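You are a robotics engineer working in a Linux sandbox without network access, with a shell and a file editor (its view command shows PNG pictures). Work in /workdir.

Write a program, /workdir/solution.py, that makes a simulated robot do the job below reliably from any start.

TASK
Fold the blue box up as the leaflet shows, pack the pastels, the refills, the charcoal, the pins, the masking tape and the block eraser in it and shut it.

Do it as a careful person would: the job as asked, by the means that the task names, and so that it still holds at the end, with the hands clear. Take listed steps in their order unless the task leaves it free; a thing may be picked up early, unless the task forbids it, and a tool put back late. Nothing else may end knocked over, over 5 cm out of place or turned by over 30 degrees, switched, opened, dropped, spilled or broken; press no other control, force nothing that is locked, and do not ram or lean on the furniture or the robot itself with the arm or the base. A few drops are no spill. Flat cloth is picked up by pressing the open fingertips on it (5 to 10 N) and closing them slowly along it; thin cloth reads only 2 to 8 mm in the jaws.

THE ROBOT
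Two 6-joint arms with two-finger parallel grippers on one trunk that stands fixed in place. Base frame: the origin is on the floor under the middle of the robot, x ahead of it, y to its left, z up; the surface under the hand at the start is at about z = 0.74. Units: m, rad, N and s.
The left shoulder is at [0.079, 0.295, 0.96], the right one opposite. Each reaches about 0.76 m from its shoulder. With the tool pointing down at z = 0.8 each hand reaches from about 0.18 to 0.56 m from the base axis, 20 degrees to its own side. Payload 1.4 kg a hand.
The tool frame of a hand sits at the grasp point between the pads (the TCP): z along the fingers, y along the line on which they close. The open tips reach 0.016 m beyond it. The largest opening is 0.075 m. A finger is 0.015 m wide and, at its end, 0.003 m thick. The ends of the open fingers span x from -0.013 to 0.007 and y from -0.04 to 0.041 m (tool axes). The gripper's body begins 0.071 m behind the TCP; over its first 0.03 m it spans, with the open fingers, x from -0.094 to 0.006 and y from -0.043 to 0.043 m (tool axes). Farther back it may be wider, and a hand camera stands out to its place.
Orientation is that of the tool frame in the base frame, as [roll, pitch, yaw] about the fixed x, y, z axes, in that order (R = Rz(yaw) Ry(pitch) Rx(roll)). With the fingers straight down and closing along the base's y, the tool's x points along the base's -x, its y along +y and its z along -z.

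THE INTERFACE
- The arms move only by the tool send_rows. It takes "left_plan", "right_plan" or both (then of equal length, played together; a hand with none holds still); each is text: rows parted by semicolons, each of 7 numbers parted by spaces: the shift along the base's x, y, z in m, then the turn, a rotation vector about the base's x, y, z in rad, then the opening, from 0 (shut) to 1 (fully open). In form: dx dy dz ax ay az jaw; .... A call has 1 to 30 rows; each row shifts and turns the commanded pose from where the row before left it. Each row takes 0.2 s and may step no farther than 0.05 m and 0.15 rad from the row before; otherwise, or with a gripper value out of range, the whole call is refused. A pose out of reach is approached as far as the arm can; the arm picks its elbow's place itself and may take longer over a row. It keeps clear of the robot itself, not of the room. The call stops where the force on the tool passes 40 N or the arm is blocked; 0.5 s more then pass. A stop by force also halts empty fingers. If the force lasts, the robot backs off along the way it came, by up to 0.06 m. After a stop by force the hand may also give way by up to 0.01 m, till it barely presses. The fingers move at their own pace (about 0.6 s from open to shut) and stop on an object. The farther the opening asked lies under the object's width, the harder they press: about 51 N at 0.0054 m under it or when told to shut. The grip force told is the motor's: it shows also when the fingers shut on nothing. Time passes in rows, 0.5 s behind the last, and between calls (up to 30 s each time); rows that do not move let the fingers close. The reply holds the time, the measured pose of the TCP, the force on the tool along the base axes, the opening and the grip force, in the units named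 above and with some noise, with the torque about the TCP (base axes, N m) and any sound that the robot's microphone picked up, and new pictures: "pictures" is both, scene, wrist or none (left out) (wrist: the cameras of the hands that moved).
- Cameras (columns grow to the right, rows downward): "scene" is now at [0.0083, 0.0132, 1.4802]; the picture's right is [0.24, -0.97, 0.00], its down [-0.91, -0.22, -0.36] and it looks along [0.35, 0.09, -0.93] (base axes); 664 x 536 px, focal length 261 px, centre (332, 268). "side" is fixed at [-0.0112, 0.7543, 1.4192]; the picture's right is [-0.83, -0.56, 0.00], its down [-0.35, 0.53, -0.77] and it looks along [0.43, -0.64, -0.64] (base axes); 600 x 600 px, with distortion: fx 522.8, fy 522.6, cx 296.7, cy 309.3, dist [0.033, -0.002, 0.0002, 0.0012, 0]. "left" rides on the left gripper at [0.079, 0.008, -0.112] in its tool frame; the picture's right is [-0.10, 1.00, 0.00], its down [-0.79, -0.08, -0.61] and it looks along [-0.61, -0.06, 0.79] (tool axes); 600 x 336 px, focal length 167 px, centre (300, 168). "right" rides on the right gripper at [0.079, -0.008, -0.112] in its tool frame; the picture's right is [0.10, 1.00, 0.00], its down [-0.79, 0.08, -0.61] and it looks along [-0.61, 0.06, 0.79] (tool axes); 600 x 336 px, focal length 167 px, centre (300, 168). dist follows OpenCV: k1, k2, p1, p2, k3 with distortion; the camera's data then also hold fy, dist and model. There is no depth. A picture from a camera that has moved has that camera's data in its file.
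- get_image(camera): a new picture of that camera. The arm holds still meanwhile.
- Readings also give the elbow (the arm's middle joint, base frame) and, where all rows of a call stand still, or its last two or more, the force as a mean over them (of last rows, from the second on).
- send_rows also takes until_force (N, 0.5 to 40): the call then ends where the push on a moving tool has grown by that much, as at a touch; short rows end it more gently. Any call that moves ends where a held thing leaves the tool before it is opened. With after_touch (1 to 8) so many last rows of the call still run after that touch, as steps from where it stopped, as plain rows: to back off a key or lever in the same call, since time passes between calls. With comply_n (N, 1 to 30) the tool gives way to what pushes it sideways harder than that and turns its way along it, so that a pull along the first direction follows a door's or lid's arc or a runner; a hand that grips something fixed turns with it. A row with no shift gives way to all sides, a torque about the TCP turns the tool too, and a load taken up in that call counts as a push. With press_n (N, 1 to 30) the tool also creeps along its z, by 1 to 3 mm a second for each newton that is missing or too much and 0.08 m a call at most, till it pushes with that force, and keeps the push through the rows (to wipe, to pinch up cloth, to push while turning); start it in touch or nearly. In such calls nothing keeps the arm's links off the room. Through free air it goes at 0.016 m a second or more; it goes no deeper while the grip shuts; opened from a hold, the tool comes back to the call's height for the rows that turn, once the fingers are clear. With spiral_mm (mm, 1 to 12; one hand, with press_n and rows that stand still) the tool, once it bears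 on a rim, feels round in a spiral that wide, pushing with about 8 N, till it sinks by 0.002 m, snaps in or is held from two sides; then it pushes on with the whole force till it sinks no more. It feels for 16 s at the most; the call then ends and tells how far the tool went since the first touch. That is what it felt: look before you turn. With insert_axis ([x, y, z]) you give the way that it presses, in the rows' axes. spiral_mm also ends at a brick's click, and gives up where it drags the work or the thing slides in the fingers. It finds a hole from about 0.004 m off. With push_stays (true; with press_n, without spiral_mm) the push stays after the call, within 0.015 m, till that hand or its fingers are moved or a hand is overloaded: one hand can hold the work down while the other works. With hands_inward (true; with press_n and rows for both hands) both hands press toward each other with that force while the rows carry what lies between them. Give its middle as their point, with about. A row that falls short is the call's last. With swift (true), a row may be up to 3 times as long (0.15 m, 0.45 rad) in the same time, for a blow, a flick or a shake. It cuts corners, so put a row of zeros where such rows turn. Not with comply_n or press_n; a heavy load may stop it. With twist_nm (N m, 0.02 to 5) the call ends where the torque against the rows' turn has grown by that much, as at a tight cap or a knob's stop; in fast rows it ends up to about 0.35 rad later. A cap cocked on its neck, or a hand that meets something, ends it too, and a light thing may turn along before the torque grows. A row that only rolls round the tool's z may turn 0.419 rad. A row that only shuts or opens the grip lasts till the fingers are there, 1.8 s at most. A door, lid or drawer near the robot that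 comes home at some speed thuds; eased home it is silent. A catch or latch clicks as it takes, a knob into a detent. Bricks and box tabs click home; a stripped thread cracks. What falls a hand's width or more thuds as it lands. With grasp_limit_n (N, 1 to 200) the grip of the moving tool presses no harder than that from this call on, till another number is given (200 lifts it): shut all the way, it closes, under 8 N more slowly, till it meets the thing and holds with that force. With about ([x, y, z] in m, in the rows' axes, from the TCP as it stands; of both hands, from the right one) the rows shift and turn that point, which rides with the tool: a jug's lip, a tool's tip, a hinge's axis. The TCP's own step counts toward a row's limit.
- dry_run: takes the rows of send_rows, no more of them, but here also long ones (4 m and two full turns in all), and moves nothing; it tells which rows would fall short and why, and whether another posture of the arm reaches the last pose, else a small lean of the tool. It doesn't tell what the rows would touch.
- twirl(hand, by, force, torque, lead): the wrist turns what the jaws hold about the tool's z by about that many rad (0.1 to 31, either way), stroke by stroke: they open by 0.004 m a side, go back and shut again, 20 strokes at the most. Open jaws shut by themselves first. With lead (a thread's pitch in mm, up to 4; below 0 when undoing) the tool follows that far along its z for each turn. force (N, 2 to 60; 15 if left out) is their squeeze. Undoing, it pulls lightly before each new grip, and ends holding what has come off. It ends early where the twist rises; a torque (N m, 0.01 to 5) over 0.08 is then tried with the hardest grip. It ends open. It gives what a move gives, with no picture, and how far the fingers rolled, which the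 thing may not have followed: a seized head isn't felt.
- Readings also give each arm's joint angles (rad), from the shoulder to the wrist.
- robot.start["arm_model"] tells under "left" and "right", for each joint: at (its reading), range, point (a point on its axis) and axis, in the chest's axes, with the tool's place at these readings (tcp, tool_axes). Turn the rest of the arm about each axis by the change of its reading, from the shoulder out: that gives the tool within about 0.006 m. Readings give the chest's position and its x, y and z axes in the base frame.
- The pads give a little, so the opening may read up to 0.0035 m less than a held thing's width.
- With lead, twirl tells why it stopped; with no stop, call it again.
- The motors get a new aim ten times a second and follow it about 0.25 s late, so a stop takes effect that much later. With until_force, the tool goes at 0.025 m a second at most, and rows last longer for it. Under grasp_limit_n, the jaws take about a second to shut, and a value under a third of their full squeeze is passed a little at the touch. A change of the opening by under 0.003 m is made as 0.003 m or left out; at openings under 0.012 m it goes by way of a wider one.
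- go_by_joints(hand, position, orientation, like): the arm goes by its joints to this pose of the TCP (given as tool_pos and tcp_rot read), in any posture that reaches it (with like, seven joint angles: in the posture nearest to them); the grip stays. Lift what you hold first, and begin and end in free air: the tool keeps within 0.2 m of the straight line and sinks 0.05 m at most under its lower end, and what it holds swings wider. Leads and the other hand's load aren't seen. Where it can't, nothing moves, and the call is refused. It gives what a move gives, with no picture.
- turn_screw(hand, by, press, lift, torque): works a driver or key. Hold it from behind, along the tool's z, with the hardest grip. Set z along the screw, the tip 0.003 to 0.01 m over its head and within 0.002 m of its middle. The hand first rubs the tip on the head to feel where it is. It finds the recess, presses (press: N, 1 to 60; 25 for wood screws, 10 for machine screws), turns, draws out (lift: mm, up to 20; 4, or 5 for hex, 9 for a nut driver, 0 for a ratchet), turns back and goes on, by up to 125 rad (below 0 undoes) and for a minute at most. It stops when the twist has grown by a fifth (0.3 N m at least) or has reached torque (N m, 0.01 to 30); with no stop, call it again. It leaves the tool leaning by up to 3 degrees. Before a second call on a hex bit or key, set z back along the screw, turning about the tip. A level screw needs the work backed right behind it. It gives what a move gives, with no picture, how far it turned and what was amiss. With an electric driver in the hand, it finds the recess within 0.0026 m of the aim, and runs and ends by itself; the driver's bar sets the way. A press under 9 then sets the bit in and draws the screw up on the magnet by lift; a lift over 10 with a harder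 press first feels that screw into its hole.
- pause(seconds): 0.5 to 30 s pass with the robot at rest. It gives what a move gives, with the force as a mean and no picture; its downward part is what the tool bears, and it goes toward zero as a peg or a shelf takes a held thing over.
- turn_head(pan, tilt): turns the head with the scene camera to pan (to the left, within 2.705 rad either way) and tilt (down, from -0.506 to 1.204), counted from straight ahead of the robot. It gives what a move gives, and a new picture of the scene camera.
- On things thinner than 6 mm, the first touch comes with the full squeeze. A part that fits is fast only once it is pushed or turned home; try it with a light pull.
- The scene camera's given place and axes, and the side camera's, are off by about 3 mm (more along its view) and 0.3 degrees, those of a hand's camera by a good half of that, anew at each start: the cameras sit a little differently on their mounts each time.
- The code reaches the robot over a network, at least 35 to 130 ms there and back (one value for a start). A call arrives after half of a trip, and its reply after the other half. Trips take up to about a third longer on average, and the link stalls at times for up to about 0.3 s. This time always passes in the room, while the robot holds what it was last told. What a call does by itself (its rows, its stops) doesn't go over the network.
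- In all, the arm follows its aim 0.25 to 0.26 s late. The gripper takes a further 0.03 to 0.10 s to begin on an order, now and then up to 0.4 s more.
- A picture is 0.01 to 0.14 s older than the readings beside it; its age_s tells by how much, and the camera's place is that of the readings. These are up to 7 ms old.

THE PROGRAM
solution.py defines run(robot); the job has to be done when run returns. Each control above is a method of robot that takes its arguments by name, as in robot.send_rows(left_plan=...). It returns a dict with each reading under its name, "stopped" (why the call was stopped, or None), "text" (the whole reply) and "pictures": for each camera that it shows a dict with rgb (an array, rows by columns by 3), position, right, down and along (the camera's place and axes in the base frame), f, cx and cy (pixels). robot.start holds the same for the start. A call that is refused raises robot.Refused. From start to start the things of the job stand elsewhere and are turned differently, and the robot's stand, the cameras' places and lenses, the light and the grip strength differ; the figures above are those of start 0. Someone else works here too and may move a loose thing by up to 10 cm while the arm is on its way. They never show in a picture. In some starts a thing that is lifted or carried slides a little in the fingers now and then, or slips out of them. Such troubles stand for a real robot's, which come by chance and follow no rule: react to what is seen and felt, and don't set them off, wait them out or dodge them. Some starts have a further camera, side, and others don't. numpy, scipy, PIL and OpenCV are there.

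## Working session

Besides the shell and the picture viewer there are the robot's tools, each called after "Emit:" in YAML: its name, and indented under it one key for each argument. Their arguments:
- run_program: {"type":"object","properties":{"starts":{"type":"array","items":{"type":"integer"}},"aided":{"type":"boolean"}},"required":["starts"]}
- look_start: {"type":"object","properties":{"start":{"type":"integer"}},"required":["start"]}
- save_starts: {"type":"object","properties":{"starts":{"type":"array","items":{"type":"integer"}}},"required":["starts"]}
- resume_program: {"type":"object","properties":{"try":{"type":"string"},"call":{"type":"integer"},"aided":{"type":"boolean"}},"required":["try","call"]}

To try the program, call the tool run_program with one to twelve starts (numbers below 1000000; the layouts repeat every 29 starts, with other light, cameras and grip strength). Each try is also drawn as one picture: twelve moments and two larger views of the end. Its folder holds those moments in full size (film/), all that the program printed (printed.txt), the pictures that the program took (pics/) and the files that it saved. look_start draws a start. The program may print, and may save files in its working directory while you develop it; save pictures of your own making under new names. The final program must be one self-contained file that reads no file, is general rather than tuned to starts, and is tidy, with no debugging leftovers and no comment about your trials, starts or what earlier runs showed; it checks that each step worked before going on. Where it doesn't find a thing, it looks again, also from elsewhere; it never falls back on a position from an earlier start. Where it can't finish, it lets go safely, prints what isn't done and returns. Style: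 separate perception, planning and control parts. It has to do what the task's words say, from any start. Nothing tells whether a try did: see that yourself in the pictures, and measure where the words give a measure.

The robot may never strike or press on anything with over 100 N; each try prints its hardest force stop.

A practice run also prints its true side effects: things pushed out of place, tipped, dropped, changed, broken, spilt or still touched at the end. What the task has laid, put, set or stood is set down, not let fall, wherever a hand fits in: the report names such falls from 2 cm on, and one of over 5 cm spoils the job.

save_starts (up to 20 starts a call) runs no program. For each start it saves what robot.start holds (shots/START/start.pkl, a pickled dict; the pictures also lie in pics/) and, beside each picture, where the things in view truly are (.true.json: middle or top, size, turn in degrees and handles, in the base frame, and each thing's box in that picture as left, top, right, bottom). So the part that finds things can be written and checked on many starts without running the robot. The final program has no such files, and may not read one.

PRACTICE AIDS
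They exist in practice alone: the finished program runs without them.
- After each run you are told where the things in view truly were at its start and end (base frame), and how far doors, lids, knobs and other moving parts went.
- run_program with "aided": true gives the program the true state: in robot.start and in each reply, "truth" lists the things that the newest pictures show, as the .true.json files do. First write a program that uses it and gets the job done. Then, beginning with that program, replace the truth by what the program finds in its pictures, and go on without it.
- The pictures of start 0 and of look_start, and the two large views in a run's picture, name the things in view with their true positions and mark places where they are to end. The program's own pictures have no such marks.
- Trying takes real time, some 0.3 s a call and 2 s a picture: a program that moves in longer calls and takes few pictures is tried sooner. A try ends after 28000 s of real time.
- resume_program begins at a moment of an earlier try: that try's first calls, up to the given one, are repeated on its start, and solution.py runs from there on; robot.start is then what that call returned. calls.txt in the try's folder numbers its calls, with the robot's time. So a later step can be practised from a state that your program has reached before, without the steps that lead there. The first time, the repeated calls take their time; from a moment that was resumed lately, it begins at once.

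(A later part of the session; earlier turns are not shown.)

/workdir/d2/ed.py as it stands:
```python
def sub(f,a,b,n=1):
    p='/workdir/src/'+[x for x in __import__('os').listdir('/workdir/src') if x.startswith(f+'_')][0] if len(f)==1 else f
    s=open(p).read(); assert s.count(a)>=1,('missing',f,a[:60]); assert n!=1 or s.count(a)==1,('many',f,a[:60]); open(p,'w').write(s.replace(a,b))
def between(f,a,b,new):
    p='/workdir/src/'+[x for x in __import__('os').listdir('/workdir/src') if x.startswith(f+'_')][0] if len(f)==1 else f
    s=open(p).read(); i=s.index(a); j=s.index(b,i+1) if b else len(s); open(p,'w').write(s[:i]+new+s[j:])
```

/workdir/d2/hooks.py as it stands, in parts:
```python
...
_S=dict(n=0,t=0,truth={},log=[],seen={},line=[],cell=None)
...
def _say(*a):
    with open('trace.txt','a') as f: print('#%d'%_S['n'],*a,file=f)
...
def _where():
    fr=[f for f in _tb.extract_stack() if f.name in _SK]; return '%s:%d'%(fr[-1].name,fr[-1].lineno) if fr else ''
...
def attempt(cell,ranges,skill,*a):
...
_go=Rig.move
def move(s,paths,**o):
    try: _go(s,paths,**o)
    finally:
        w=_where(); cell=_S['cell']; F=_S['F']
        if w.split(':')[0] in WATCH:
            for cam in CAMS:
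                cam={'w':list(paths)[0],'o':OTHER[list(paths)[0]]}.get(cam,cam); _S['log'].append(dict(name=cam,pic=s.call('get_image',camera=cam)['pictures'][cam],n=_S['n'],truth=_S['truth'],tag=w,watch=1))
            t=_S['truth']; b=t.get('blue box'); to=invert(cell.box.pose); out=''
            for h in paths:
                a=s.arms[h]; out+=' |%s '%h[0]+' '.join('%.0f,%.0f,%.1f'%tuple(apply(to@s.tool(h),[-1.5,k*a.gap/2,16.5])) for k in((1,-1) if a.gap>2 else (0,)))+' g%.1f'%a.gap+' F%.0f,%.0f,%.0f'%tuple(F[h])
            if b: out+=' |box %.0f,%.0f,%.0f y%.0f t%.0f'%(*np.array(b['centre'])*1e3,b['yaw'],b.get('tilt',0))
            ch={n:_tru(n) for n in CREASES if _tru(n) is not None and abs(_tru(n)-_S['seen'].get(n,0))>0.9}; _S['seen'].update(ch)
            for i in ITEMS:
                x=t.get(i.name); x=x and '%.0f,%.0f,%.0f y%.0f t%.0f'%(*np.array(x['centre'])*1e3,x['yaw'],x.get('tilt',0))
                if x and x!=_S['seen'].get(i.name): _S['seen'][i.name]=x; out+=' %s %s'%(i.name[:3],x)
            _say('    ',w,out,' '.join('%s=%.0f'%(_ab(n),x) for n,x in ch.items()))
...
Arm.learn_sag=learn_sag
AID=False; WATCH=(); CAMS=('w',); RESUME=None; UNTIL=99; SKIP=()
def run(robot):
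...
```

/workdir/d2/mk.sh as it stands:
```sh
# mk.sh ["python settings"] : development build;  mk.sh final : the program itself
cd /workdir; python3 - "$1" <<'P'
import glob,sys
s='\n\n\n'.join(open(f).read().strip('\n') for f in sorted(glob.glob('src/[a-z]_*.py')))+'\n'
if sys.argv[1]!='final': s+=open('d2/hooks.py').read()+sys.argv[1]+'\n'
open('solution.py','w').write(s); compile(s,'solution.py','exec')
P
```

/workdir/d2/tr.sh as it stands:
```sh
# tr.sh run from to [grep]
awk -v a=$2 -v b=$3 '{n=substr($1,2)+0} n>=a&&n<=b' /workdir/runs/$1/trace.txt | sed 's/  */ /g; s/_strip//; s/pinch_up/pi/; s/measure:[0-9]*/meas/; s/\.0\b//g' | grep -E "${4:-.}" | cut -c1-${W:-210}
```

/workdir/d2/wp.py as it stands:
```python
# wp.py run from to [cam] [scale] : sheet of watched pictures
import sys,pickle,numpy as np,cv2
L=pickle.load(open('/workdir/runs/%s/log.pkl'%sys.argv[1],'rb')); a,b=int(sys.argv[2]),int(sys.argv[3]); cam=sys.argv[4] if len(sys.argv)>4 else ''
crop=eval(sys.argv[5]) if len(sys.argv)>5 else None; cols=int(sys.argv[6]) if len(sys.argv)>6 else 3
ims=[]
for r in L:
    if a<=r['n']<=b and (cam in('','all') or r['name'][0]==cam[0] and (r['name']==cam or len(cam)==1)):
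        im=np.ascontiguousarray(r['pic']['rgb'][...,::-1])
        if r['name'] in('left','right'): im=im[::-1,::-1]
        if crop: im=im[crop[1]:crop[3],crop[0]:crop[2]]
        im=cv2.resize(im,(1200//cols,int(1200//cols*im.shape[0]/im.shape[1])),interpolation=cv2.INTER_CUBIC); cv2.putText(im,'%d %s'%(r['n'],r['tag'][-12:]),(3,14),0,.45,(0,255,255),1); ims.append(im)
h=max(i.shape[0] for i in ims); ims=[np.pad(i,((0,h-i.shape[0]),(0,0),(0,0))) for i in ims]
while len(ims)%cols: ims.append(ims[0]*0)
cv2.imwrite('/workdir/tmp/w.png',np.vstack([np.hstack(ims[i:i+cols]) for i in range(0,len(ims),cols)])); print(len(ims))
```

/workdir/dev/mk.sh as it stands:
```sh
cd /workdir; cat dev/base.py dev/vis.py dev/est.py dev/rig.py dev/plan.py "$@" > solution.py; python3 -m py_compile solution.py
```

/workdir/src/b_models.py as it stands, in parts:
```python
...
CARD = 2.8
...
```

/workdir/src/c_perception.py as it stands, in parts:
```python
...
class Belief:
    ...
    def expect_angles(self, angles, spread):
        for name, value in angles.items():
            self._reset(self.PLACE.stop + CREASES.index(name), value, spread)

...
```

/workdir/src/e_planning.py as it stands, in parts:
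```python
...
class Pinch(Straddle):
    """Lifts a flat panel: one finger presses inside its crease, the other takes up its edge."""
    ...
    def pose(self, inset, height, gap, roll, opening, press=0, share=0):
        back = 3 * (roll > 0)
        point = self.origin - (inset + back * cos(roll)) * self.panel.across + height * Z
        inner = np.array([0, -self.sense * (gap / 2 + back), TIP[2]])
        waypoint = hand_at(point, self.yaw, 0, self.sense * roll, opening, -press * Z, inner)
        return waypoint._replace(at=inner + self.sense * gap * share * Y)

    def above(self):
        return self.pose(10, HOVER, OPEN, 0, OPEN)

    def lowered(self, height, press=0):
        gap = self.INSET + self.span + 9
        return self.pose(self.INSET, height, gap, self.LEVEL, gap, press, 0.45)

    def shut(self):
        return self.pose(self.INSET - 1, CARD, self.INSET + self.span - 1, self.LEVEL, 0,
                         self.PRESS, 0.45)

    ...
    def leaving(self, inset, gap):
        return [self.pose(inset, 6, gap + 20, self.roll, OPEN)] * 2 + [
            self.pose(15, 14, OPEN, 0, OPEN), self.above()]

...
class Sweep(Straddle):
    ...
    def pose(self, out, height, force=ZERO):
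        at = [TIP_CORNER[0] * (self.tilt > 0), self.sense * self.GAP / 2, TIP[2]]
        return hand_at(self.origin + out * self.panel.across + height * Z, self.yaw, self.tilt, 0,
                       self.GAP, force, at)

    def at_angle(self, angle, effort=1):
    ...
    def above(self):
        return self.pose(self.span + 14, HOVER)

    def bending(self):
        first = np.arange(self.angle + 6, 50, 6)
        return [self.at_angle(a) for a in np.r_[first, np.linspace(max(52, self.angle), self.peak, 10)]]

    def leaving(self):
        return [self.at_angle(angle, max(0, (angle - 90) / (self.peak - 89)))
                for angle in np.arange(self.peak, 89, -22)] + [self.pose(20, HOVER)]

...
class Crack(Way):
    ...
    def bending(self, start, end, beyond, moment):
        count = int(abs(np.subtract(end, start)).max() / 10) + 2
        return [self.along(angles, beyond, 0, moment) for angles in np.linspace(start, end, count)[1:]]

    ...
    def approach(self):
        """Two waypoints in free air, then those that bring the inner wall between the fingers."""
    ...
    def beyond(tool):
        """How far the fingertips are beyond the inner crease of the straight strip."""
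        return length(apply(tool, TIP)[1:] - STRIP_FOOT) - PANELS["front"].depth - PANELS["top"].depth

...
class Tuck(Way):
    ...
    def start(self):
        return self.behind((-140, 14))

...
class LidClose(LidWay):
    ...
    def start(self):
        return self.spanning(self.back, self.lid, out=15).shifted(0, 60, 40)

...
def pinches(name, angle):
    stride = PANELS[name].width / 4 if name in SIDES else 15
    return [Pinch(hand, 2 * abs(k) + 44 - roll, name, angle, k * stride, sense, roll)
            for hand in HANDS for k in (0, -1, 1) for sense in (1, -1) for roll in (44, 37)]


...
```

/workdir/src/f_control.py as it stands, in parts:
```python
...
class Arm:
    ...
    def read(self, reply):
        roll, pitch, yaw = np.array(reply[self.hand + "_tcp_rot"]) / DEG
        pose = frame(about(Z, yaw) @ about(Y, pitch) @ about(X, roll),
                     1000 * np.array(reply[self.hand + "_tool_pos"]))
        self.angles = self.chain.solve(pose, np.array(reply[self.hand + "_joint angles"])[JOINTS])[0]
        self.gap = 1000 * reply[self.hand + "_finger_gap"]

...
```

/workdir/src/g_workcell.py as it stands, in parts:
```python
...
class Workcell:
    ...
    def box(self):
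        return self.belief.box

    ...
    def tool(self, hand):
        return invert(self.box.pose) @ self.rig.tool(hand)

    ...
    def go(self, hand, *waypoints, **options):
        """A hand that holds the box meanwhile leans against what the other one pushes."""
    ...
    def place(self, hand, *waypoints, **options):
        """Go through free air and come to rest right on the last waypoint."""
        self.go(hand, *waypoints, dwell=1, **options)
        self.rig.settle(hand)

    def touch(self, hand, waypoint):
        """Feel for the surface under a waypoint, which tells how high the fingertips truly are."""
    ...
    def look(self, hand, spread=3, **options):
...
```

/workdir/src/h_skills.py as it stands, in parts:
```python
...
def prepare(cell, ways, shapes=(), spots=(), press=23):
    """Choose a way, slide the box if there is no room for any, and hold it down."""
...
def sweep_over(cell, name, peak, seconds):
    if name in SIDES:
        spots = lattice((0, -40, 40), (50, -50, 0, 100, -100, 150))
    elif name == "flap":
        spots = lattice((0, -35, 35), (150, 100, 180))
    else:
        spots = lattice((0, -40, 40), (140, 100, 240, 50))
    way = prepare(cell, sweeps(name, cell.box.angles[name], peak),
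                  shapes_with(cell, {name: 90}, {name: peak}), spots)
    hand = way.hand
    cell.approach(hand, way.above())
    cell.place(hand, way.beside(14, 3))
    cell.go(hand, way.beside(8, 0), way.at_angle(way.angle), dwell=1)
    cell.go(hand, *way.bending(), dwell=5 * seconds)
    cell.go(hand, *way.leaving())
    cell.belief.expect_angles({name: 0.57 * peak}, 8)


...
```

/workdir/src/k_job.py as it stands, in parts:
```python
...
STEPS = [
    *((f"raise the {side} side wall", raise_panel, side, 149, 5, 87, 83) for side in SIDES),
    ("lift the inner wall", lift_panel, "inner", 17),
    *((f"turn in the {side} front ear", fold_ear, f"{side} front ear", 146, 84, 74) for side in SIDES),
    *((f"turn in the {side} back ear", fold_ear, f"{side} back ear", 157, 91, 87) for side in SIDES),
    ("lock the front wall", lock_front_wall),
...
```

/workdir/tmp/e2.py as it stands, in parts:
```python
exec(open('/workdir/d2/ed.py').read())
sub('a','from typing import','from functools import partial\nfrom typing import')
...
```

```bash
cd /workdir && python3 - <<'E'
s=open('d2/hooks.py').read()
if 'FINE' not in s:
    s=s.replace("def move(s,paths,**o):\n    try:","def move(s,paths,**o):\n    n=len(list(paths.values())[0])\n    if FINE and n>FINE and _where().split(':')[0] in WATCH:\n        for k in range(0,n,FINE): move(s,{h:p[k:k+FINE] for h,p in paths.items()},**{**o,'dwell':o.get('dwell',0)*(k+FINE>=n)})\n        return\n    try:")
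    s=s.replace("AID=False; WATCH=()","FINE=0; AID=False; WATCH=()")
open('d2/hooks.py','w').write(s)
E
bash d2/mk.sh "UNTIL=9; RESUME=('084_start60',335); WATCH=('sweep_over',); CAMS=('w','scene'); FINE=2
STEPS[9]=('x',lambda c:attempt(c,{'far wing':(0,110,10)},sweep_over,'far wing',152,5))" && python3 -c "import solution" && echo ok; grep -n "crease_moment" -A8 src/b_models.py | head -30; grep -n "wing" src/b_models.py
```

```text
ok
194:def crease_moment(name, angle, rest):
195-    """The moment (N mm) that holds a crease at an angle beyond where it rests."""
196-    per_mm = np.interp(angle, [45, 86, 120, 160], [1.7, 1.25, 1.0, 0.9])
197-    return PANELS[name].width * per_mm * np.clip((angle - rest) / 25, 0, 1)
198-
199-
200-@dataclass(frozen=True)
201-class Box:
202-    x: float
165:                (side + " wing", "lid", (92, 203), outward,
272:# The slots leave room for the fingers, and along the walls for the lid's wings and flap.
```

Emit:
resume_program:
  try: "084_start60"
  call: 335
  aided: true

```text
start 60: the program ran to its end; ended at 844 s after 56 calls; force stops 0; side effects: none; picture: runs/085_start60/film.png
truly, at the start (base frame, m): blue box middle [0.443, -0.15, 0.741], turned 36.0 degrees; pastels middle [0.52, 0.209, 0.753], turned 96.0 degrees; blue box inside top [0.442, -0.148, 0.743], turned 36.0 degrees; refills middle [0.479, -0.407, 0.753], turned -174.0 degrees; charcoal middle [0.435, 0.207, 0.753], turned 86.0 degrees; pins middle [0.481, -0.492, 0.753], turned 176.0 degrees; masking tape middle [0.35, 0.204, 0.754], turned 95.0 degrees; block eraser middle [0.484, -0.577, 0.753], turned -175.0 degrees; felt pad middle [0.435, 0.207, 0.742], turned 92.0 degrees; blue box lid flap middle [0.278, 0.075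, 0.741], turned to 0.0 degrees (shut 90.0, open 0.0); cork pad middle [0.481, -0.492, 0.742], turned -178.0 degrees; blue box left front ear middle [0.405, -0.301, 0.741], turned to -0.0 degrees (shut 90.0, open 0.0); blue box right lid wing middle [0.417, 0.071, 0.741], turned to 0.0 degrees (shut 90.0, open 0.0); blue box left side middle [0.346, -0.22, 0.741], turned to 0.0 degrees (shut 90.0, open 0.0); blue box lid middle [0.33, 0.004, 0.741], turned to -0.0 degrees (shut 90.0, open 0.0)
truly, at the end (base frame, m): blue box middle [0.388, -0.174, 0.741], turned 9.0 degrees; pastels middle [0.52, 0.209, 0.753], turned 96.0 degrees; blue box inside top [0.388, -0.172, 0.743], turned 9.0 degrees; refills middle [0.479, -0.407, 0.753], turned -174.0 degrees; charcoal middle [0.435, 0.207, 0.753], turned 86.0 degrees; pins middle [0.481, -0.492, 0.753], turned 176.0 degrees; masking tape middle [0.35, 0.204, 0.754], turned 95.0 degrees; block eraser middle [0.484, -0.577, 0.753], turned -175.0 degrees; blue box left front ear middle [0.333, -0.255, 0.766], turned to 89.6 degrees (shut 90.0, open 0.0); blue box wall top middle [0.4, -0.244, 0.789], turned to 79.8 degrees (shut 90.0, open 0.0); blue box front wall middle [0.4, -0.247, 0.765], turned to 89.5 degrees (shut 90.0, open 0.0); cork pad middle [0.481, -0.492, 0.742], turned -178.0 degrees; blue box inner wall middle [0.399, -0.24, 0.767], turned to 99.2 degrees (shut 90.0, open 0.0); blue box left side middle [0.292, -0.19, 0.765], turned to 88.8 degrees (shut 90.0, open 0.0); blue box right front ear middle [0.466, -0.233, 0.766], turned to 89.6 degrees (shut 90.0, open 0.0); felt pad middle [0.435, 0.207, 0.742], turned 92.0 degrees
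truly, parts that move: blue box lid flap turns from 90 (shut) to 0 (open) degrees: 0 at the start, 0 to 0.3 on the way, 0.3 at the end; blue box left front ear turns from 90 (shut) to 0 (open) degrees: -0 at the start, -27.8 to 146.2 on the way, 89.6 at the end; blue box right lid wing turns from 90 (shut) to 0 (open) degrees: 0 at the start, 0 to 97.4 on the way, 54.5 at the end; blue box left side turns from 90 (shut) to 0 (open) degrees: 0 at the start, 0 to 148.3 on the way, 88.8 at the end; blue box lid turns from 90 (shut) to 0 (open) degrees: -0 at the start, -0.2 to 0.6 on the way, -0 at the end; blue box left back ear turns from 90 (shut) to 0 (open) degrees: 0 at the start, -28 to 156.5 on the way, 90 at the end; blue box wall top turns from 90 (shut) to 0 (open) degrees: -0 at the start, -4.1 to 111.8 on the way, 79.8 at the end; blue box inner wall turns from 90 (shut) to 0 (open) degrees: -0 at the start, -0 to 110.3 on the way, 99.2 at the end
| 9@335 sw:56 | END@390 t=844 cpu=2
```

```bash
cd /workdir && W=260 bash d2/tr.sh 085_start60 335 400 | sed 's/ pas .*t0 / /'
```

```text
#335 STEP 9 x
#335 Sweep far wing room 20 hand=left cost=1 offset=0 sense=1 tilt=12 peak=152 hold 0,50 
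#338 see prepare:2444 r 192/202 box 385,-166,7 (err -1.3,5.2,-0.2) 
#340 touch prepare:2444 r -0.6 -> -0.2 mount [ 1.2 -0.6 -1.9] F 13
#343 see sweep_over:2476 l 164/199 box 387,-164,7 (err 1.3,6.6,-0.1) 
#346 sweep_over:2477 |l 146,196,5.6 101,196,5.6 g45 F1,-1,4 |r 8,48,0.6 -2,36,0.7 g15.3 F2,1,18 |box 386,-171,741 y7 t0 blo 484,-577,753 y-1
#349 sweep_over:2477 |l 147,196,5.9 102,196,5.6 g45 F3,-3,-0 |box 386,-171,741 y7 t0 fw=8
#352 sweep_over:2477 |l 144,195,7.5 99,195,7.5 g45 F-8,4,2 |box 386,-171,741 y7 t0 fw=11
#355 sweep_over:2478 |l 125,195,2.9 80,195,3.5 g45 F10,-2,4 |r 9,47,0.9 -0,35,0.9 g15.3 F-5,-1,18 |box 386,-171,741 y7 t0 
#358 sweep_over:2479 |l 124,195,7 79,195,7.5 g45.3 F12,-3,-2 |r 9,47,0.8 -0,35,0.9 g15.3 F-4,-1,18 |box 386,-171,741 y7 t0 fw=16
#361 sweep_over:2479 |l 116,197,13.5 70,196,14.5 g45.6 F12,-2,-1 |r 10,45,0.9 1,33,1.1 g15 F-8,-2,19 |box 388,-174,741 y9 t0 fw=26
#364 sweep_over:2479 |l 113,196,18.7 67,196,19.7 g45.6 F7,3,-2 |r 10,45,0.9 0,33,1.1 g15 F-8,-3,18 |box 388,-174,741 y9 t0 fw=34
#367 sweep_over:2479 |l 111,196,23.7 66,196,23.8 g45.6 F13,-2,-2 |r 9,45,0.6 -0,33,0.8 g15 F1,1,20 |box 388,-174,741 y9 t0 bac=1 fw=38
#370 sweep_over:2479 |l 99,197,30 54,196,29.5 g45.6 F12,-0,0 |r 9,45,0.7 -1,33,0.9 g15 F1,2,19 |box 388,-174,741 y9 t0 bac=0 fw=61
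#373 sweep_over:2479 |l 88,196,31.9 43,195,31 g45.3 F9,-2,2 |r 9,45,0.7 -1,33,0.9 g15 F1,2,18 |box 388,-174,741 y9 t0 fw=82
#376 sweep_over:2479 |l 78,194,24.7 33,194,24.1 g45.3 F8,-2,1 |r 9,45,0.6 -1,33,0.7 g15 F2,1,20 |box 388,-174,741 y9 t0 fw=97
#379 sweep_over:2479 |l 79,193,15.8 33,193,13.7 g45.3 F5,3,2 |r 8,45,0.5 -2,34,0.7 g15 F2,1,21 |box 388,-174,741 y9 t0 
#382 sweep_over:2480 |l 80,192,23.4 35,192,22.2 g45.3 F-1,3,0 |r 8,45,0.5 -1,33,0.7 g15 F-3,-2,20 |box 388,-174,741 y9 t0 bac=3 fw=94
#385 sweep_over:2480 |l 113,192,72.6 68,192,72.4 g45 F-7,4,1 |r 8,45,0.3 -2,33,0.6 g15.3 F-2,-1,22 |box 388,-174,741 y9 t0 bac=0 fw=54
#390 see meas l 166/172 box 389,-168,10 (err 1,6.3,0.5) fw=56/54 s1.00
#390 => @335 sweep_over ('far wing', 152, 5) box 389,-168,10 (err 1,6.3,0.5) fw=56/54
```

```bash
cd /workdir && python3 - <<'E'
s=open('d2/hooks.py').read()
s=s.replace("if x and x!=_S['seen'].get(i.name): _S['seen'][i.name]=x; out+=","if x and x!=_S['seen'].setdefault(i.name,x): _S['seen'][i.name]=x; out+=")
open('d2/hooks.py','w').write(s)
E
bash d2/mk.sh "UNTIL=9; RESUME=('084_start60',355); WATCH=('sweep_over',); CAMS=('w','scene'); FINE=2
STEPS[9]=('x',lambda c:attempt(c,{'far wing':(0,110,10)},sweep_over,'far wing',152,5))" && python3 -c "import solution" && echo ok
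```

```text
ok
```

Emit:
resume_program:
  try: "084_start60"
  call: 355
  aided: true

```text
start 60: the program ran to its end; ended at 888 s after 47 calls; force stops 0; side effects: none; picture: runs/086_start60/film.png
truly, at the start (base frame, m): blue box middle [0.443, -0.15, 0.741], turned 36.0 degrees; pastels middle [0.52, 0.209, 0.753], turned 96.0 degrees; blue box inside top [0.442, -0.148, 0.743], turned 36.0 degrees; refills middle [0.479, -0.407, 0.753], turned -174.0 degrees; charcoal middle [0.435, 0.207, 0.753], turned 86.0 degrees; pins middle [0.481, -0.492, 0.753], turned 176.0 degrees; masking tape middle [0.35, 0.204, 0.754], turned 95.0 degrees; block eraser middle [0.484, -0.577, 0.753], turned -175.0 degrees; felt pad middle [0.435, 0.207, 0.742], turned 92.0 degrees; blue box lid flap middle [0.278, 0.075, 0.741], turned to 0.0 degrees (shut 90.0, open 0.0); cork pad middle [0.481, -0.492, 0.742], turned -178.0 degrees; blue box left front ear middle [0.405, -0.301, 0.741], turned to -0.0 degrees (shut 90.0, open 0.0); blue box right lid wing middle [0.417, 0.071, 0.741], turned to 0.0 degrees (shut 90.0, open 0.0); blue box left side middle [0.346, -0.22, 0.741], turned to 0.0 degrees (shut 90.0, open 0.0); blue box lid middle [0.33, 0.004, 0.741], turned to -0.0 degrees (shut 90.0, open 0.0)
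truly, at the end (base frame, m): blue box middle [0.387, -0.173, 0.741], turned 8.0 degrees; pastels middle [0.52, 0.209, 0.753], turned 96.0 degrees; blue box inside top [0.387, -0.171, 0.743], turned 8.0 degrees; refills middle [0.479, -0.407, 0.753], turned -174.0 degrees; charcoal middle [0.435, 0.207, 0.753], turned 86.0 degrees; pins middle [0.481, -0.492, 0.753], turned 176.0 degrees; masking tape middle [0.35, 0.204, 0.754], turned 95.0 degrees; block eraser middle [0.484, -0.577, 0.753], turned -175.0 degrees; blue box wall top middle [0.397, -0.243, 0.789], turned to 79.8 degrees (shut 90.0, open 0.0); blue box front wall middle [0.397, -0.247, 0.765], turned to 89.5 degrees (shut 90.0, open 0.0); cork pad middle [0.481, -0.492, 0.742], turned -178.0 degrees; blue box inner wall middle [0.396, -0.24, 0.767], turned to 99.2 degrees (shut 90.0, open 0.0); blue box left side middle [0.291, -0.187, 0.765], turned to 88.8 degrees (shut 90.0, open 0.0); felt pad middle [0.435, 0.207, 0.742], turned 92.0 degrees; blue box left back ear middle [0.307, -0.113, 0.765], turned to 90.0 degrees (shut 90.0, open 0.0); rocker button middle [0.58, -0.58, 0.748], turned -90.0 degrees
truly, parts that move: blue box lid flap turns from 90 (shut) to 0 (open) degrees: 0 at the start, 0 to 0.3 on the way, 0.3 at the end; blue box left front ear turns from 90 (shut) to 0 (open) degrees: -0 at the start, -0 to 89.6 on the way, 89.6 at the end; blue box right lid wing turns from 90 (shut) to 0 (open) degrees: 0 at the start, 0 to 134.8 on the way, 78.1 at the end; blue box left side turns from 90 (shut) to 0 (open) degrees: 0 at the start, 0 to 88.8 on the way, 88.8 at the end; blue box lid turns from 90 (shut) to 0 (open) degrees: -0 at the start, -0.2 to 0.3 on the way, -0 at the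 end; blue box right back ear turns from 90 (shut) to 0 (open) degrees: 89.8 at the start, 89.7 to 89.8 on the way, 89.7 at the end; blue box back wall turns from 90 (shut) to 0 (open) degrees: -0 at the start, -0 to 1.6 on the way, 0 at the end; blue box left lid wing turns from 90 (shut) to 0 (open) degrees: 87.3 at the start, 87.2 to 87.3 on the way, 87.2 at the end
| 9@355 sw:80 | END@401 t=888 cpu=2
```

```bash
cd /workdir && W=260 bash d2/tr.sh 086_start60 355 420 | sed 's/|r [^|]*|/|/' ; python3 d2/wp.py 086_start60 370 400 left "(120,60,480,336)" 4; sed -n 150,192p src/b_models.py
```

```text
#355 STEP 9 x
#355 Sweep far wing room 20 hand=left cost=1 offset=0 sense=1 tilt=12 peak=152 hold 0,50 
#358 see prepare:2444 r 180/190 box 386,-167,8 (err -1,5.7,0.1) 
#360 touch prepare:2444 r -0.7 -> -0.2 mount [ 1.1 -0.6 -1.8] F 11
#363 see sweep_over:2476 l 178/202 box 387,-166,8 (err 0.1,6.8,-0.1) 
#366 sweep_over:2477 |l 130,194,28.1 85,194,28 g45 F-2,0,4 |box 387,-173,741 y8 t0 inn=99 nea=89 nbe=90 far=89 fbe=90 fw=56
#369 sweep_over:2477 |l 130,194,28.2 85,195,28.1 g45 F-1,-1,-1 |box 387,-173,741 y8 t0 
#372 sweep_over:2477 |l 128,195,26.9 83,195,26.8 g45 F-2,2,-2 |box 387,-173,741 y8 t0 
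#375 sweep_over:2478 |l 102,197,21.5 56,196,23.6 g45.3 F8,-3,-1 |box 387,-173,741 y8 t0 fw=72
#378 sweep_over:2479 |l 96,196,23.9 50,195,26.2 g45.3 F10,-4,-2 |box 387,-173,741 y8 t0 fw=80
#381 sweep_over:2479 |l 88,196,27.9 42,195,29.1 g45.3 F10,-2,-2 |box 387,-173,741 y8 t0 bac=2 fw=91
#384 sweep_over:2479 |l 83,196,26.4 38,196,26.6 g45.6 F10,-2,-1 |box 387,-173,741 y8 t0 fw=100
#387 sweep_over:2479 |l 79,196,22.7 33,196,22 g45.6 F12,-2,-2 |box 387,-173,741 y8 t0 bac=0 fw=110
#390 sweep_over:2479 |l 72,196,16.4 27,196,15.6 g45.3 F4,0,6 |box 387,-173,741 y8 t0 fw=135
#393 sweep_over:2480 |l 75,195,23.4 30,195,23.2 g45.3 F-3,3,1 |box 387,-173,741 y8 t0 fw=120
#396 sweep_over:2480 |l 113,193,74.2 68,192,73.9 g45 F-1,1,1 |box 387,-173,741 y8 t0 fro=90 fw=78
#401 see meas l 152/157 box 386,-167,8 (err -0.5,5.9,0.2) fw=80/78 s1.00
#401 => @355 sweep_over ('far wing', 152, 5) box 386,-167,8 (err -0.5,5.9,0.2) fw=80/78
12
        "top": Panel("front", (0, -121.2), -90, mirrored([(93.6, -127.9), (93.6, -121.2)])),
        "inner": Panel("top", (0, -127.9), -90, mirrored([
            (36, -172.6), (37.5, -175.4), (68.5, -175.4), (70, -172.6), (90.5, -172.6),
            (93.6, -127.9)])),
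        "back": Panel("floor", (0, 74.1), 90, mirrored([(96.4, 74.1), (96.4, 122)])),
        "lid": Panel("back", (0, 121.2), 90, mirrored([(92.5, 121.2), (92.5, 259.2)])),
        "flap": Panel("lid", (0, 259.2), 90, mirrored([(87, 259.2), (75, 297.5)]))}
    for side, sign, outward in (("near", -1, 180), ("far", 1, 0)):
        for name, parent, hinge, way, outline in (
                (side, "floor", (96.4, 0), outward,
                 [(96.4, -71.5), (143.4, -71.5), (143.4, 71.5), (96.4, 71.5)]),
                (side + " front ear", side, (120, -70.8), -90,
                 [(99.6, -130), (131, -130), (141.5, -110.5), (141.5, -70.8), (99.6, -70.8)]),
                (side + " back ear", side, (120, 70.5), 90,
                 [(99.6, 70.5), (141.5, 70.5), (141.5, 105), (131, 125), (99.6, 125)]),
                (side + " wing", "lid", (92, 203), outward,
                 [(92, 127), (98.5, 128), (105, 132), (112, 139), (121, 151.5), (131, 169),
                  (131, 237), (92, 252)])):
            panels[name] = Panel(parent, (sign * hinge[0], hinge[1]), way,
                                 [(sign * u, v) for u, v in outline][::sign])
    return panels


PANELS = blank_panels()
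CREASES = [name for name in PANELS if name != "floor"]
SIDES = ("near", "far")
STRIP = ("front", "top", "inner")       # the three panels of the double front wall


def lineage(name):
    """The creases that carry a panel."""
    return [] if name == "floor" else [name] + lineage(PANELS[name].parent)


def panel_frames(angles):
    """For each panel the motion from the flat blank to where it is."""
    frames = {"floor": np.eye(4)}
    for name in CREASES:
        panel = PANELS[name]
        fold = np.r_[ZERO, panel.axis * angles.get(name, 0) * DEG]
        frames[name] = frames[panel.parent] @ twisted(fold, np.r_[panel.hinge, CARD / 2])
    return frames
```

View /workdir/tmp/w.png

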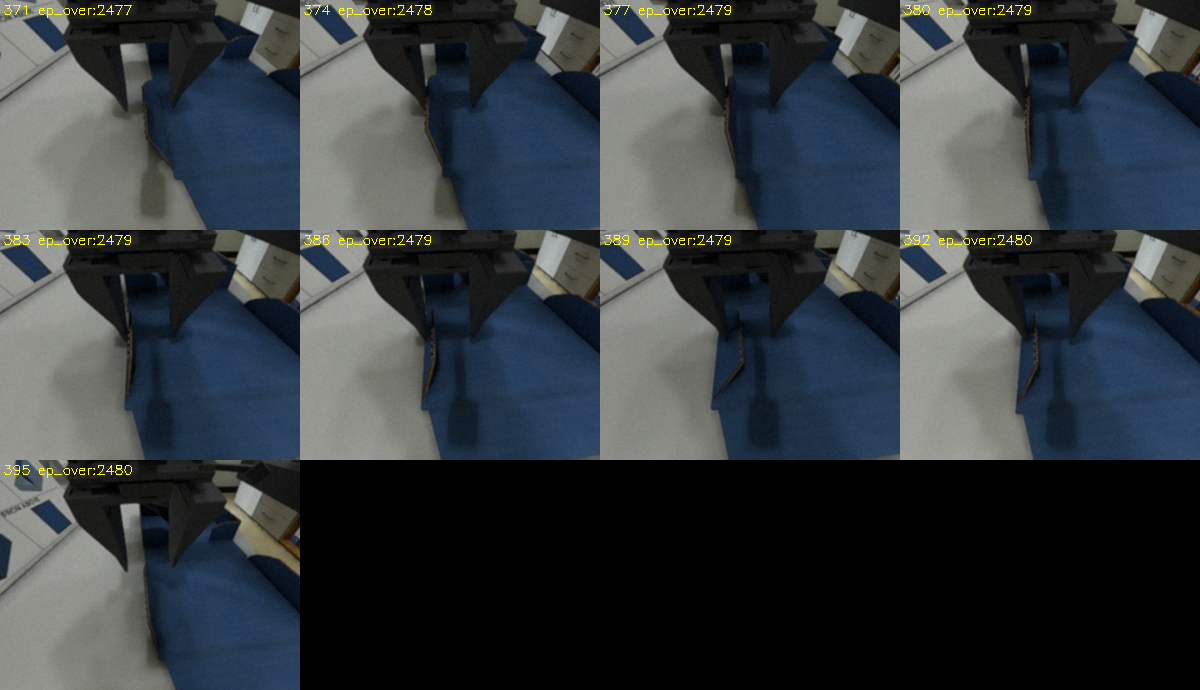

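```bash
cd /workdir && W=170 bash d2/tr.sh 084_start68 426 520 'Pinch|touch|=>' | cut -c1-150; bash d2/mk.sh "UNTIL=9; RESUME=('084_start68',426); WATCH=('pinch_up',); CAMS=('w',); FINE=3
STEPS[9]=('x',lambda c:[attempt(c,{'far wing':(0,48,8)},pinch_up,'far wing') for _ in range(2)])" && python3 -c "import solution" && echo ok; grep -n "def loosen" -A8 src/c_perception.py
```

```text
#426 => @408 sweep_over ('near wing', 152, 5) box 394,-75,-4 (err -13.7,4.6,0.2) nw=88/87
#426 Pinch far wing room 20 hand=left cost=0 offset=0 sense=-1 roll=44 
#431 touch pi:2457 l -0 -> -0 mount [ 2. 0.9 -0.6] F 8
#438 => @426 pi ('far wing',) box 398,-76,-5 (err -15,3.7,-0.3) fw=3/3
#438 Pinch far wing room 20 hand=left cost=0 offset=0 sense=-1 roll=44 
#444 touch pi:2457 l 0.1 -> 0 mount [ 2. 0.9 -0.6] F 9
#451 => @438 pi ('far wing',) box 405,-78,-6 (err -15.1,3,-0.1) fw=4/4
#451 Pinch far wing room 20 hand=left cost=0 offset=0 sense=-1 roll=44 
#457 touch pi:2457 l 0.2 -> 0.1 mount [ 2. 0.9 -0.5] F 8
#464 => @451 pi ('far wing',) box 418,-80,-7 (err -16.3,3.8,-0.2) fw=6/6
#464 Pinch far wing room 20 hand=left cost=0 offset=0 sense=-1 roll=44 -> 375,-75,0 by WallGrip
#472 Pinch far wing room 20 hand=left cost=0 offset=0 sense=1 roll=44 
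#477 touch pi:2457 l -1.5 -> -0.4 mount [ 1.9 0.9 -0.5] F 8
#485 => @464 pi ('far wing',) box 373,-78,-1 (err -14.4,2.8,0.1) fw=4/4
#485 Pinch far wing room 20 hand=left cost=0 offset=0 sense=1 roll=44 
#490 touch pi:2457 l -0.8 -> -0.2 mount [ 1.9 0.8 -0.4] F 8
#498 => @485 pi ('far wing',) box 368,-80,-0 (err -13.6,3,-0.2) fw=4/4
#498 Pinch far wing room 20 hand=left cost=0 offset=0 sense=1 roll=44 
#504 touch pi:2457 l -0.6 -> -0.2 mount [ 1.8 0.8 -0.4] F 10
#512 => @498 pi ('far wing',) box 366,-82,1 (err -13.3,3.3,-0.4) fw=9/9
#512 Pinch far wing room 20 hand=left cost=0 offset=0 sense=1 roll=44 
#519 touch pi:2457 l -0.5 -> -0.1 mount [ 1.8 0.8 -0.3] F 7
ok
47:    def loosen(self, spread):
48-        """The box has been touched: it may have slid, and its bent creases have crept."""
49-        creep = [1.0 if abs(angle) > 3 else 0.05 for angle in self.box.angles.values()]
50-        self.cover[self.BOX, self.BOX] += np.diag(np.r_[spread, spread, 0.4 * spread, creep] ** 2)
51-
52-    def _effects(self, hand, angles, camera=False):
53-        """How each parameter of an arm moves its tool, or its camera, at these joint angles."""
54-        pose, points, axes = self.chains[hand].forward(angles)
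55-        place = pose[:3, 3]
```

Emit:
resume_program:
  try: "084_start68"
  call: 426
  aided: true

```text
start 68: the program ran to its end; ended at 1070 s after 58 calls; force stops 0; side effects: none; picture: runs/087_start68/film.png
truly, at the start (base frame, m): blue box middle [0.499, -0.008, 0.741], turned 2.0 degrees; pastels middle [0.362, 0.369, 0.753], turned -64.0 degrees; blue box inside top [0.499, -0.006, 0.743], turned 2.0 degrees; refills middle [0.41, -0.303, 0.753], turned -89.0 degrees; charcoal middle [0.441, 0.4, 0.753], turned -74.0 degrees; pins middle [0.495, -0.307, 0.753], turned -99.0 degrees; masking tape middle [0.52, 0.431, 0.754], turned -65.0 degrees; block eraser middle [0.58, -0.311, 0.753], turned -90.0 degrees; blue box left front ear middle [0.383, -0.113, 0.741], turned to -0.0 degrees (shut 90.0, open 0.0); blue box left side middle [0.379, -0.013, 0.741], turned to 0.0 degrees (shut 90.0, open 0.0); blue box left lid wing middle [0.381, 0.181, 0.741], turned to 0.0 degrees (shut 90.0, open 0.0); blue box left back ear middle [0.375, 0.084, 0.741], turned to 0.0 degrees (shut 90.0, open 0.0); blue box front wall middle [0.503, -0.106, 0.741], turned to -0.0 degrees (shut 90.0, open 0.0); blue box wall top middle [0.504, -0.132, 0.741], turned to -0.0 degrees (shut 90.0, open 0.0); blue box inner wall middle [0.505, -0.159, 0.741], turned to 0.0 degrees (shut 90.0, open 0.0); blue box lid middle [0.491, 0.182, 0.741], turned to 0.0 degrees (shut 90.0, open 0.0)
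truly, at the end (base frame, m): blue box middle [0.416, -0.08, 0.742], turned -6.0 degrees; pastels middle [0.362, 0.369, 0.753], turned -64.0 degrees; blue box inside top [0.416, -0.078, 0.743], turned -6.0 degrees; refills middle [0.41, -0.303, 0.753], turned -89.0 degrees; charcoal middle [0.441, 0.4, 0.753], turned -74.0 degrees; pins middle [0.495, -0.307, 0.753], turned -99.0 degrees; masking tape middle [0.52, 0.431, 0.754], turned -65.0 degrees; block eraser middle [0.58, -0.311, 0.753], turned -90.0 degrees; felt pad middle [0.441, 0.4, 0.742], turned -68.0 degrees; cork pad middle [0.495, -0.307, 0.742], turned -93.0 degrees; blue box left front ear middle [0.341, -0.143, 0.766], turned to 89.6 degrees (shut 90.0, open 0.0); blue box wall top middle [0.409, -0.15, 0.789], turned to 78.8 degrees (shut 90.0, open 0.0); blue box lid flap middle [0.445, 0.197, 0.742], turned to 0.4 degrees (shut 90.0, open 0.0); blue box front wall middle [0.408, -0.153, 0.765], turned to 89.5 degrees (shut 90.0, open 0.0); blue box inner wall middle [0.409, -0.146, 0.767], turned to 100.2 degrees (shut 90.0, open 0.0); blue box left lid wing middle [0.344, 0.122, 0.759], turned to 86.8 degrees (shut 90.0, open 0.0)
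truly, parts that move: blue box left front ear turns from 90 (shut) to 0 (open) degrees: -0 at the start, -21.8 to 145.7 on the way, 89.6 at the end; blue box left side turns from 90 (shut) to 0 (open) degrees: 0 at the start, 0 to 145.9 on the way, 88.7 at the end; blue box left lid wing turns from 90 (shut) to 0 (open) degrees: 0 at the start, 0 to 148.7 on the way, 86.8 at the end; blue box left back ear turns from 90 (shut) to 0 (open) degrees: 0 at the start, -22.1 to 156.8 on the way, 90.3 at the end; blue box front wall turns from 90 (shut) to 0 (open) degrees: -0 at the start, -0.6 to 90.2 on the way, 89.5 at the end; blue box wall top turns from 90 (shut) to 0 (open) degrees: -0 at the start, -6.1 to 96.4 on the way, 78.8 at the end; blue box inner wall turns from 90 (shut) to 0 (open) degrees: 0 at the start, 0 to 112 on the way, 100.2 at the end; blue box lid turns from 90 (shut) to 0 (open) degrees: 0 at the start, -0.2 to 1.5 on the way, 0 at the end
| 9@426 pi:6 pi:18 | END@483 t=1070 cpu=2
```

```bash
cd /workdir && W=200 bash d2/tr.sh 087_start68 426 520 | sed 's/|box [^|]*t0//' | tail -32
```

```text
#431 pi:2456 |l 84,204,8.3 139,204,6 g55.1 F-8,2,2  nbe=90 nw=87 far=89 fbe=89
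#433 pi:2457 |l 86,203,1.7 140,203,-1.2 g54.7 F-10,2,6  
#433 touch pi:2457 l -0.1 -> -0 mount [ 1.9 0.9 -0.6] F 6
#435 pi:2458 |l 84,207,-0.6 138,207,-3.6 g54.7 F-0,-2,14  
#437 pi:2459 |l 85,206,-1.1 129,207,-3.3 g44.9 F4,-2,18  
#439 pi:2459 |l 85,206,-1.1 129,207,-3.3 g44.9 F4,-0,18  
#441 pi:2461 |l 83,205,-0.4 127,205,6.1 g44.2 F2,-0,16  fw=14
#443 pi:2461 |l 90,207,0.3 106,206,6.8 g17.3 F-3,2,16  fw=6
#445 pi:2461 |l 92,206,0.2 g0 F-4,2,17  
#447 pi:2461 |l 92,206,-1 g0 F-6,3,18  
#449 pi:2462 |l 87,202,12.8 162,202,15.8 g74.8 F-6,1,2  
#451 pi:2462 |l 85,203,71.4 160,202,72.1 g74.8 F1,-1,-2  
#453 see meas l 140/148 box 397,-75,-6 (err -15.9,3.9,-0.7) fw=6/6 s1.00
#453 => @426 pi ('far wing',) box 397,-75,-6 (err -15.9,3.9,-0.7) fw=6/6
#453 Pinch far wing room 20 hand=left cost=0 offset=0 sense=-1 roll=44 
#455 see pi:2455 l 121/121 box 401,-75,-5 (err -11.5,3.7,0.1) 
#457 pi:2456 |l 87,205,8.1 142,205,5.9 g54.7 F-1,1,3  
#459 pi:2456 |l 84,205,7.3 138,205,4.3 g54.7 F2,-1,2  
#461 pi:2456 |l 83,205,7.7 138,205,4.3 g54.7 F3,-1,-0  
#463 pi:2457 |l 85,203,1.4 140,203,-1.6 g54.7 F-10,3,8  
#463 touch pi:2457 l -0.5 -> -0.1 mount [ 1.9 0.9 -0.6] F 8
#465 pi:2458 |l 83,207,-0.5 138,207,-3.8 g54.7 F-5,1,16  
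#467 pi:2459 |l 86,206,-0.8 131,207,-3.3 g44.9 F-0,-0,17  
#469 pi:2459 |l 86,206,-0.8 131,207,-3.3 g44.9 F-1,-0,16  
#471 pi:2461 |l 93,208,0.4 128,208,6.3 g35.4 F-3,1,14  fw=14
#473 pi:2461 |l 90,205,0.2 123,205,13.8 g35.4 F1,-0,16  fw=28
#475 pi:2461 |l 90,205,-1 118,204,20.1 g35.4 F-6,4,25  fw=42
#477 pi:2461 |l 92,204,-2.3 118,203,21.3 g35.4 F-8,5,26  fw=48
#479 pi:2462 |l 81,204,13.9 156,203,15.2 g75.1 F-10,2,2  fw=19
#481 pi:2462 |l 81,204,70.1 156,204,70.7 g75.1 F2,-1,-3  
#483 see meas l 129/130 box 401,-75,-7 (err -15,4.5,-0.6) fw=18/19 s1.00
#483 => @453 pi ('far wing',) box 401,-75,-7 (err -15,4.5,-0.6) fw=18/19
```

```bash
cd /workdir && cat > tmp/e3.py <<'E'
exec(open('/workdir/d2/ed.py').read())
sub('h','''    cell.go(hand, *way.bending(), dwell=5 * seconds)
''','''    rising, falling = way.bending()
    if "wing" in name:      # pushed so far from where it is held, the box gives way a little
        cell.go(hand, *rising, dwell=1)
        cell.belief.expect_angles({name: 80}, 10)
        cell.look(hand, 6, ranges={name: (30, 120, 10)})
        rising = []
    cell.go(hand, *rising, *falling, dwell=5 * seconds)
''')
sub('e','''        first = np.arange(self.angle + 6, 50, 6)
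        return [self.at_angle(a) for a in np.r_[first, np.linspace(max(52, self.angle), self.peak, 10)]]
''','''        """The waypoints up to about upright, and those beyond."""
        angles = np.r_[np.arange(self.angle + 6, 50, 6), np.linspace(max(52, self.angle), self.peak, 10)]
        return [[self.at_angle(angle) for angle in part] for part in (angles[angles < 100], angles[angles >= 100])]
''')
E
python3 tmp/e3.py
cat > tmp/x1.txt <<'E'
UNTIL=0
def pinch_up(cell,name,G,P,lat,n):
    Pinch.PRESS=P
    way = prepare(cell, pinches(name, max(cell.box.angles[name], 0)))
    hand = way.hand
    cell.approach(hand, way.above())
    cell.place(hand, way.lowered(16), way.lowered(9))
    cell.touch(hand, way.lowered(CARD))
    cell.go(hand, way.lowered(CARD, way.PRESS), step=4)
    L=lambda w:w._replace(force=w.force-lat*way.panel.across)
    gap = cell.shut(hand, L(way.shut()), G)
    inset = way.inset(cell.tool(hand), gap)
    cell.go(hand, *[L(way.pose(inset, CARD, gap, roll, 0, way.PRESS - 3)) for roll in np.linspace(0, way.roll, n)], turn=0.149)
    g2=cell.rig.arms[hand].gap
    cell.go(hand, *way.leaving(inset, gap), sudden=True, grasp_limit_n=200)
    cell.belief.expect_angles({name: 15}, 8)
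    _say('PIN',name,G,P,lat,n,'inset %.1f gap %.1f %.1f'%(inset,gap-way.span,g2-way.span))
VAR=[(22,28,0,10),(15,24,6,10),(10,20,0,10),(15,20,0,7)]
def trial(cell):
    k0=int(abs(cell.rig.robot.start['right_tool_pos'][1])*1e4+cell.box.x*10)
    for k,name in enumerate(['near','inner','near wing','flap','far','far wing']):
        attempt(cell,{name:(0,48,8)},pinch_up,name,*VAR[(k+k0)%len(VAR)])
    return True
STEPS[0]=('x',trial)
E
bash d2/mk.sh "$(cat tmp/x1.txt)" && python3 -c "import solution" && echo ok
```

```text
ok
```

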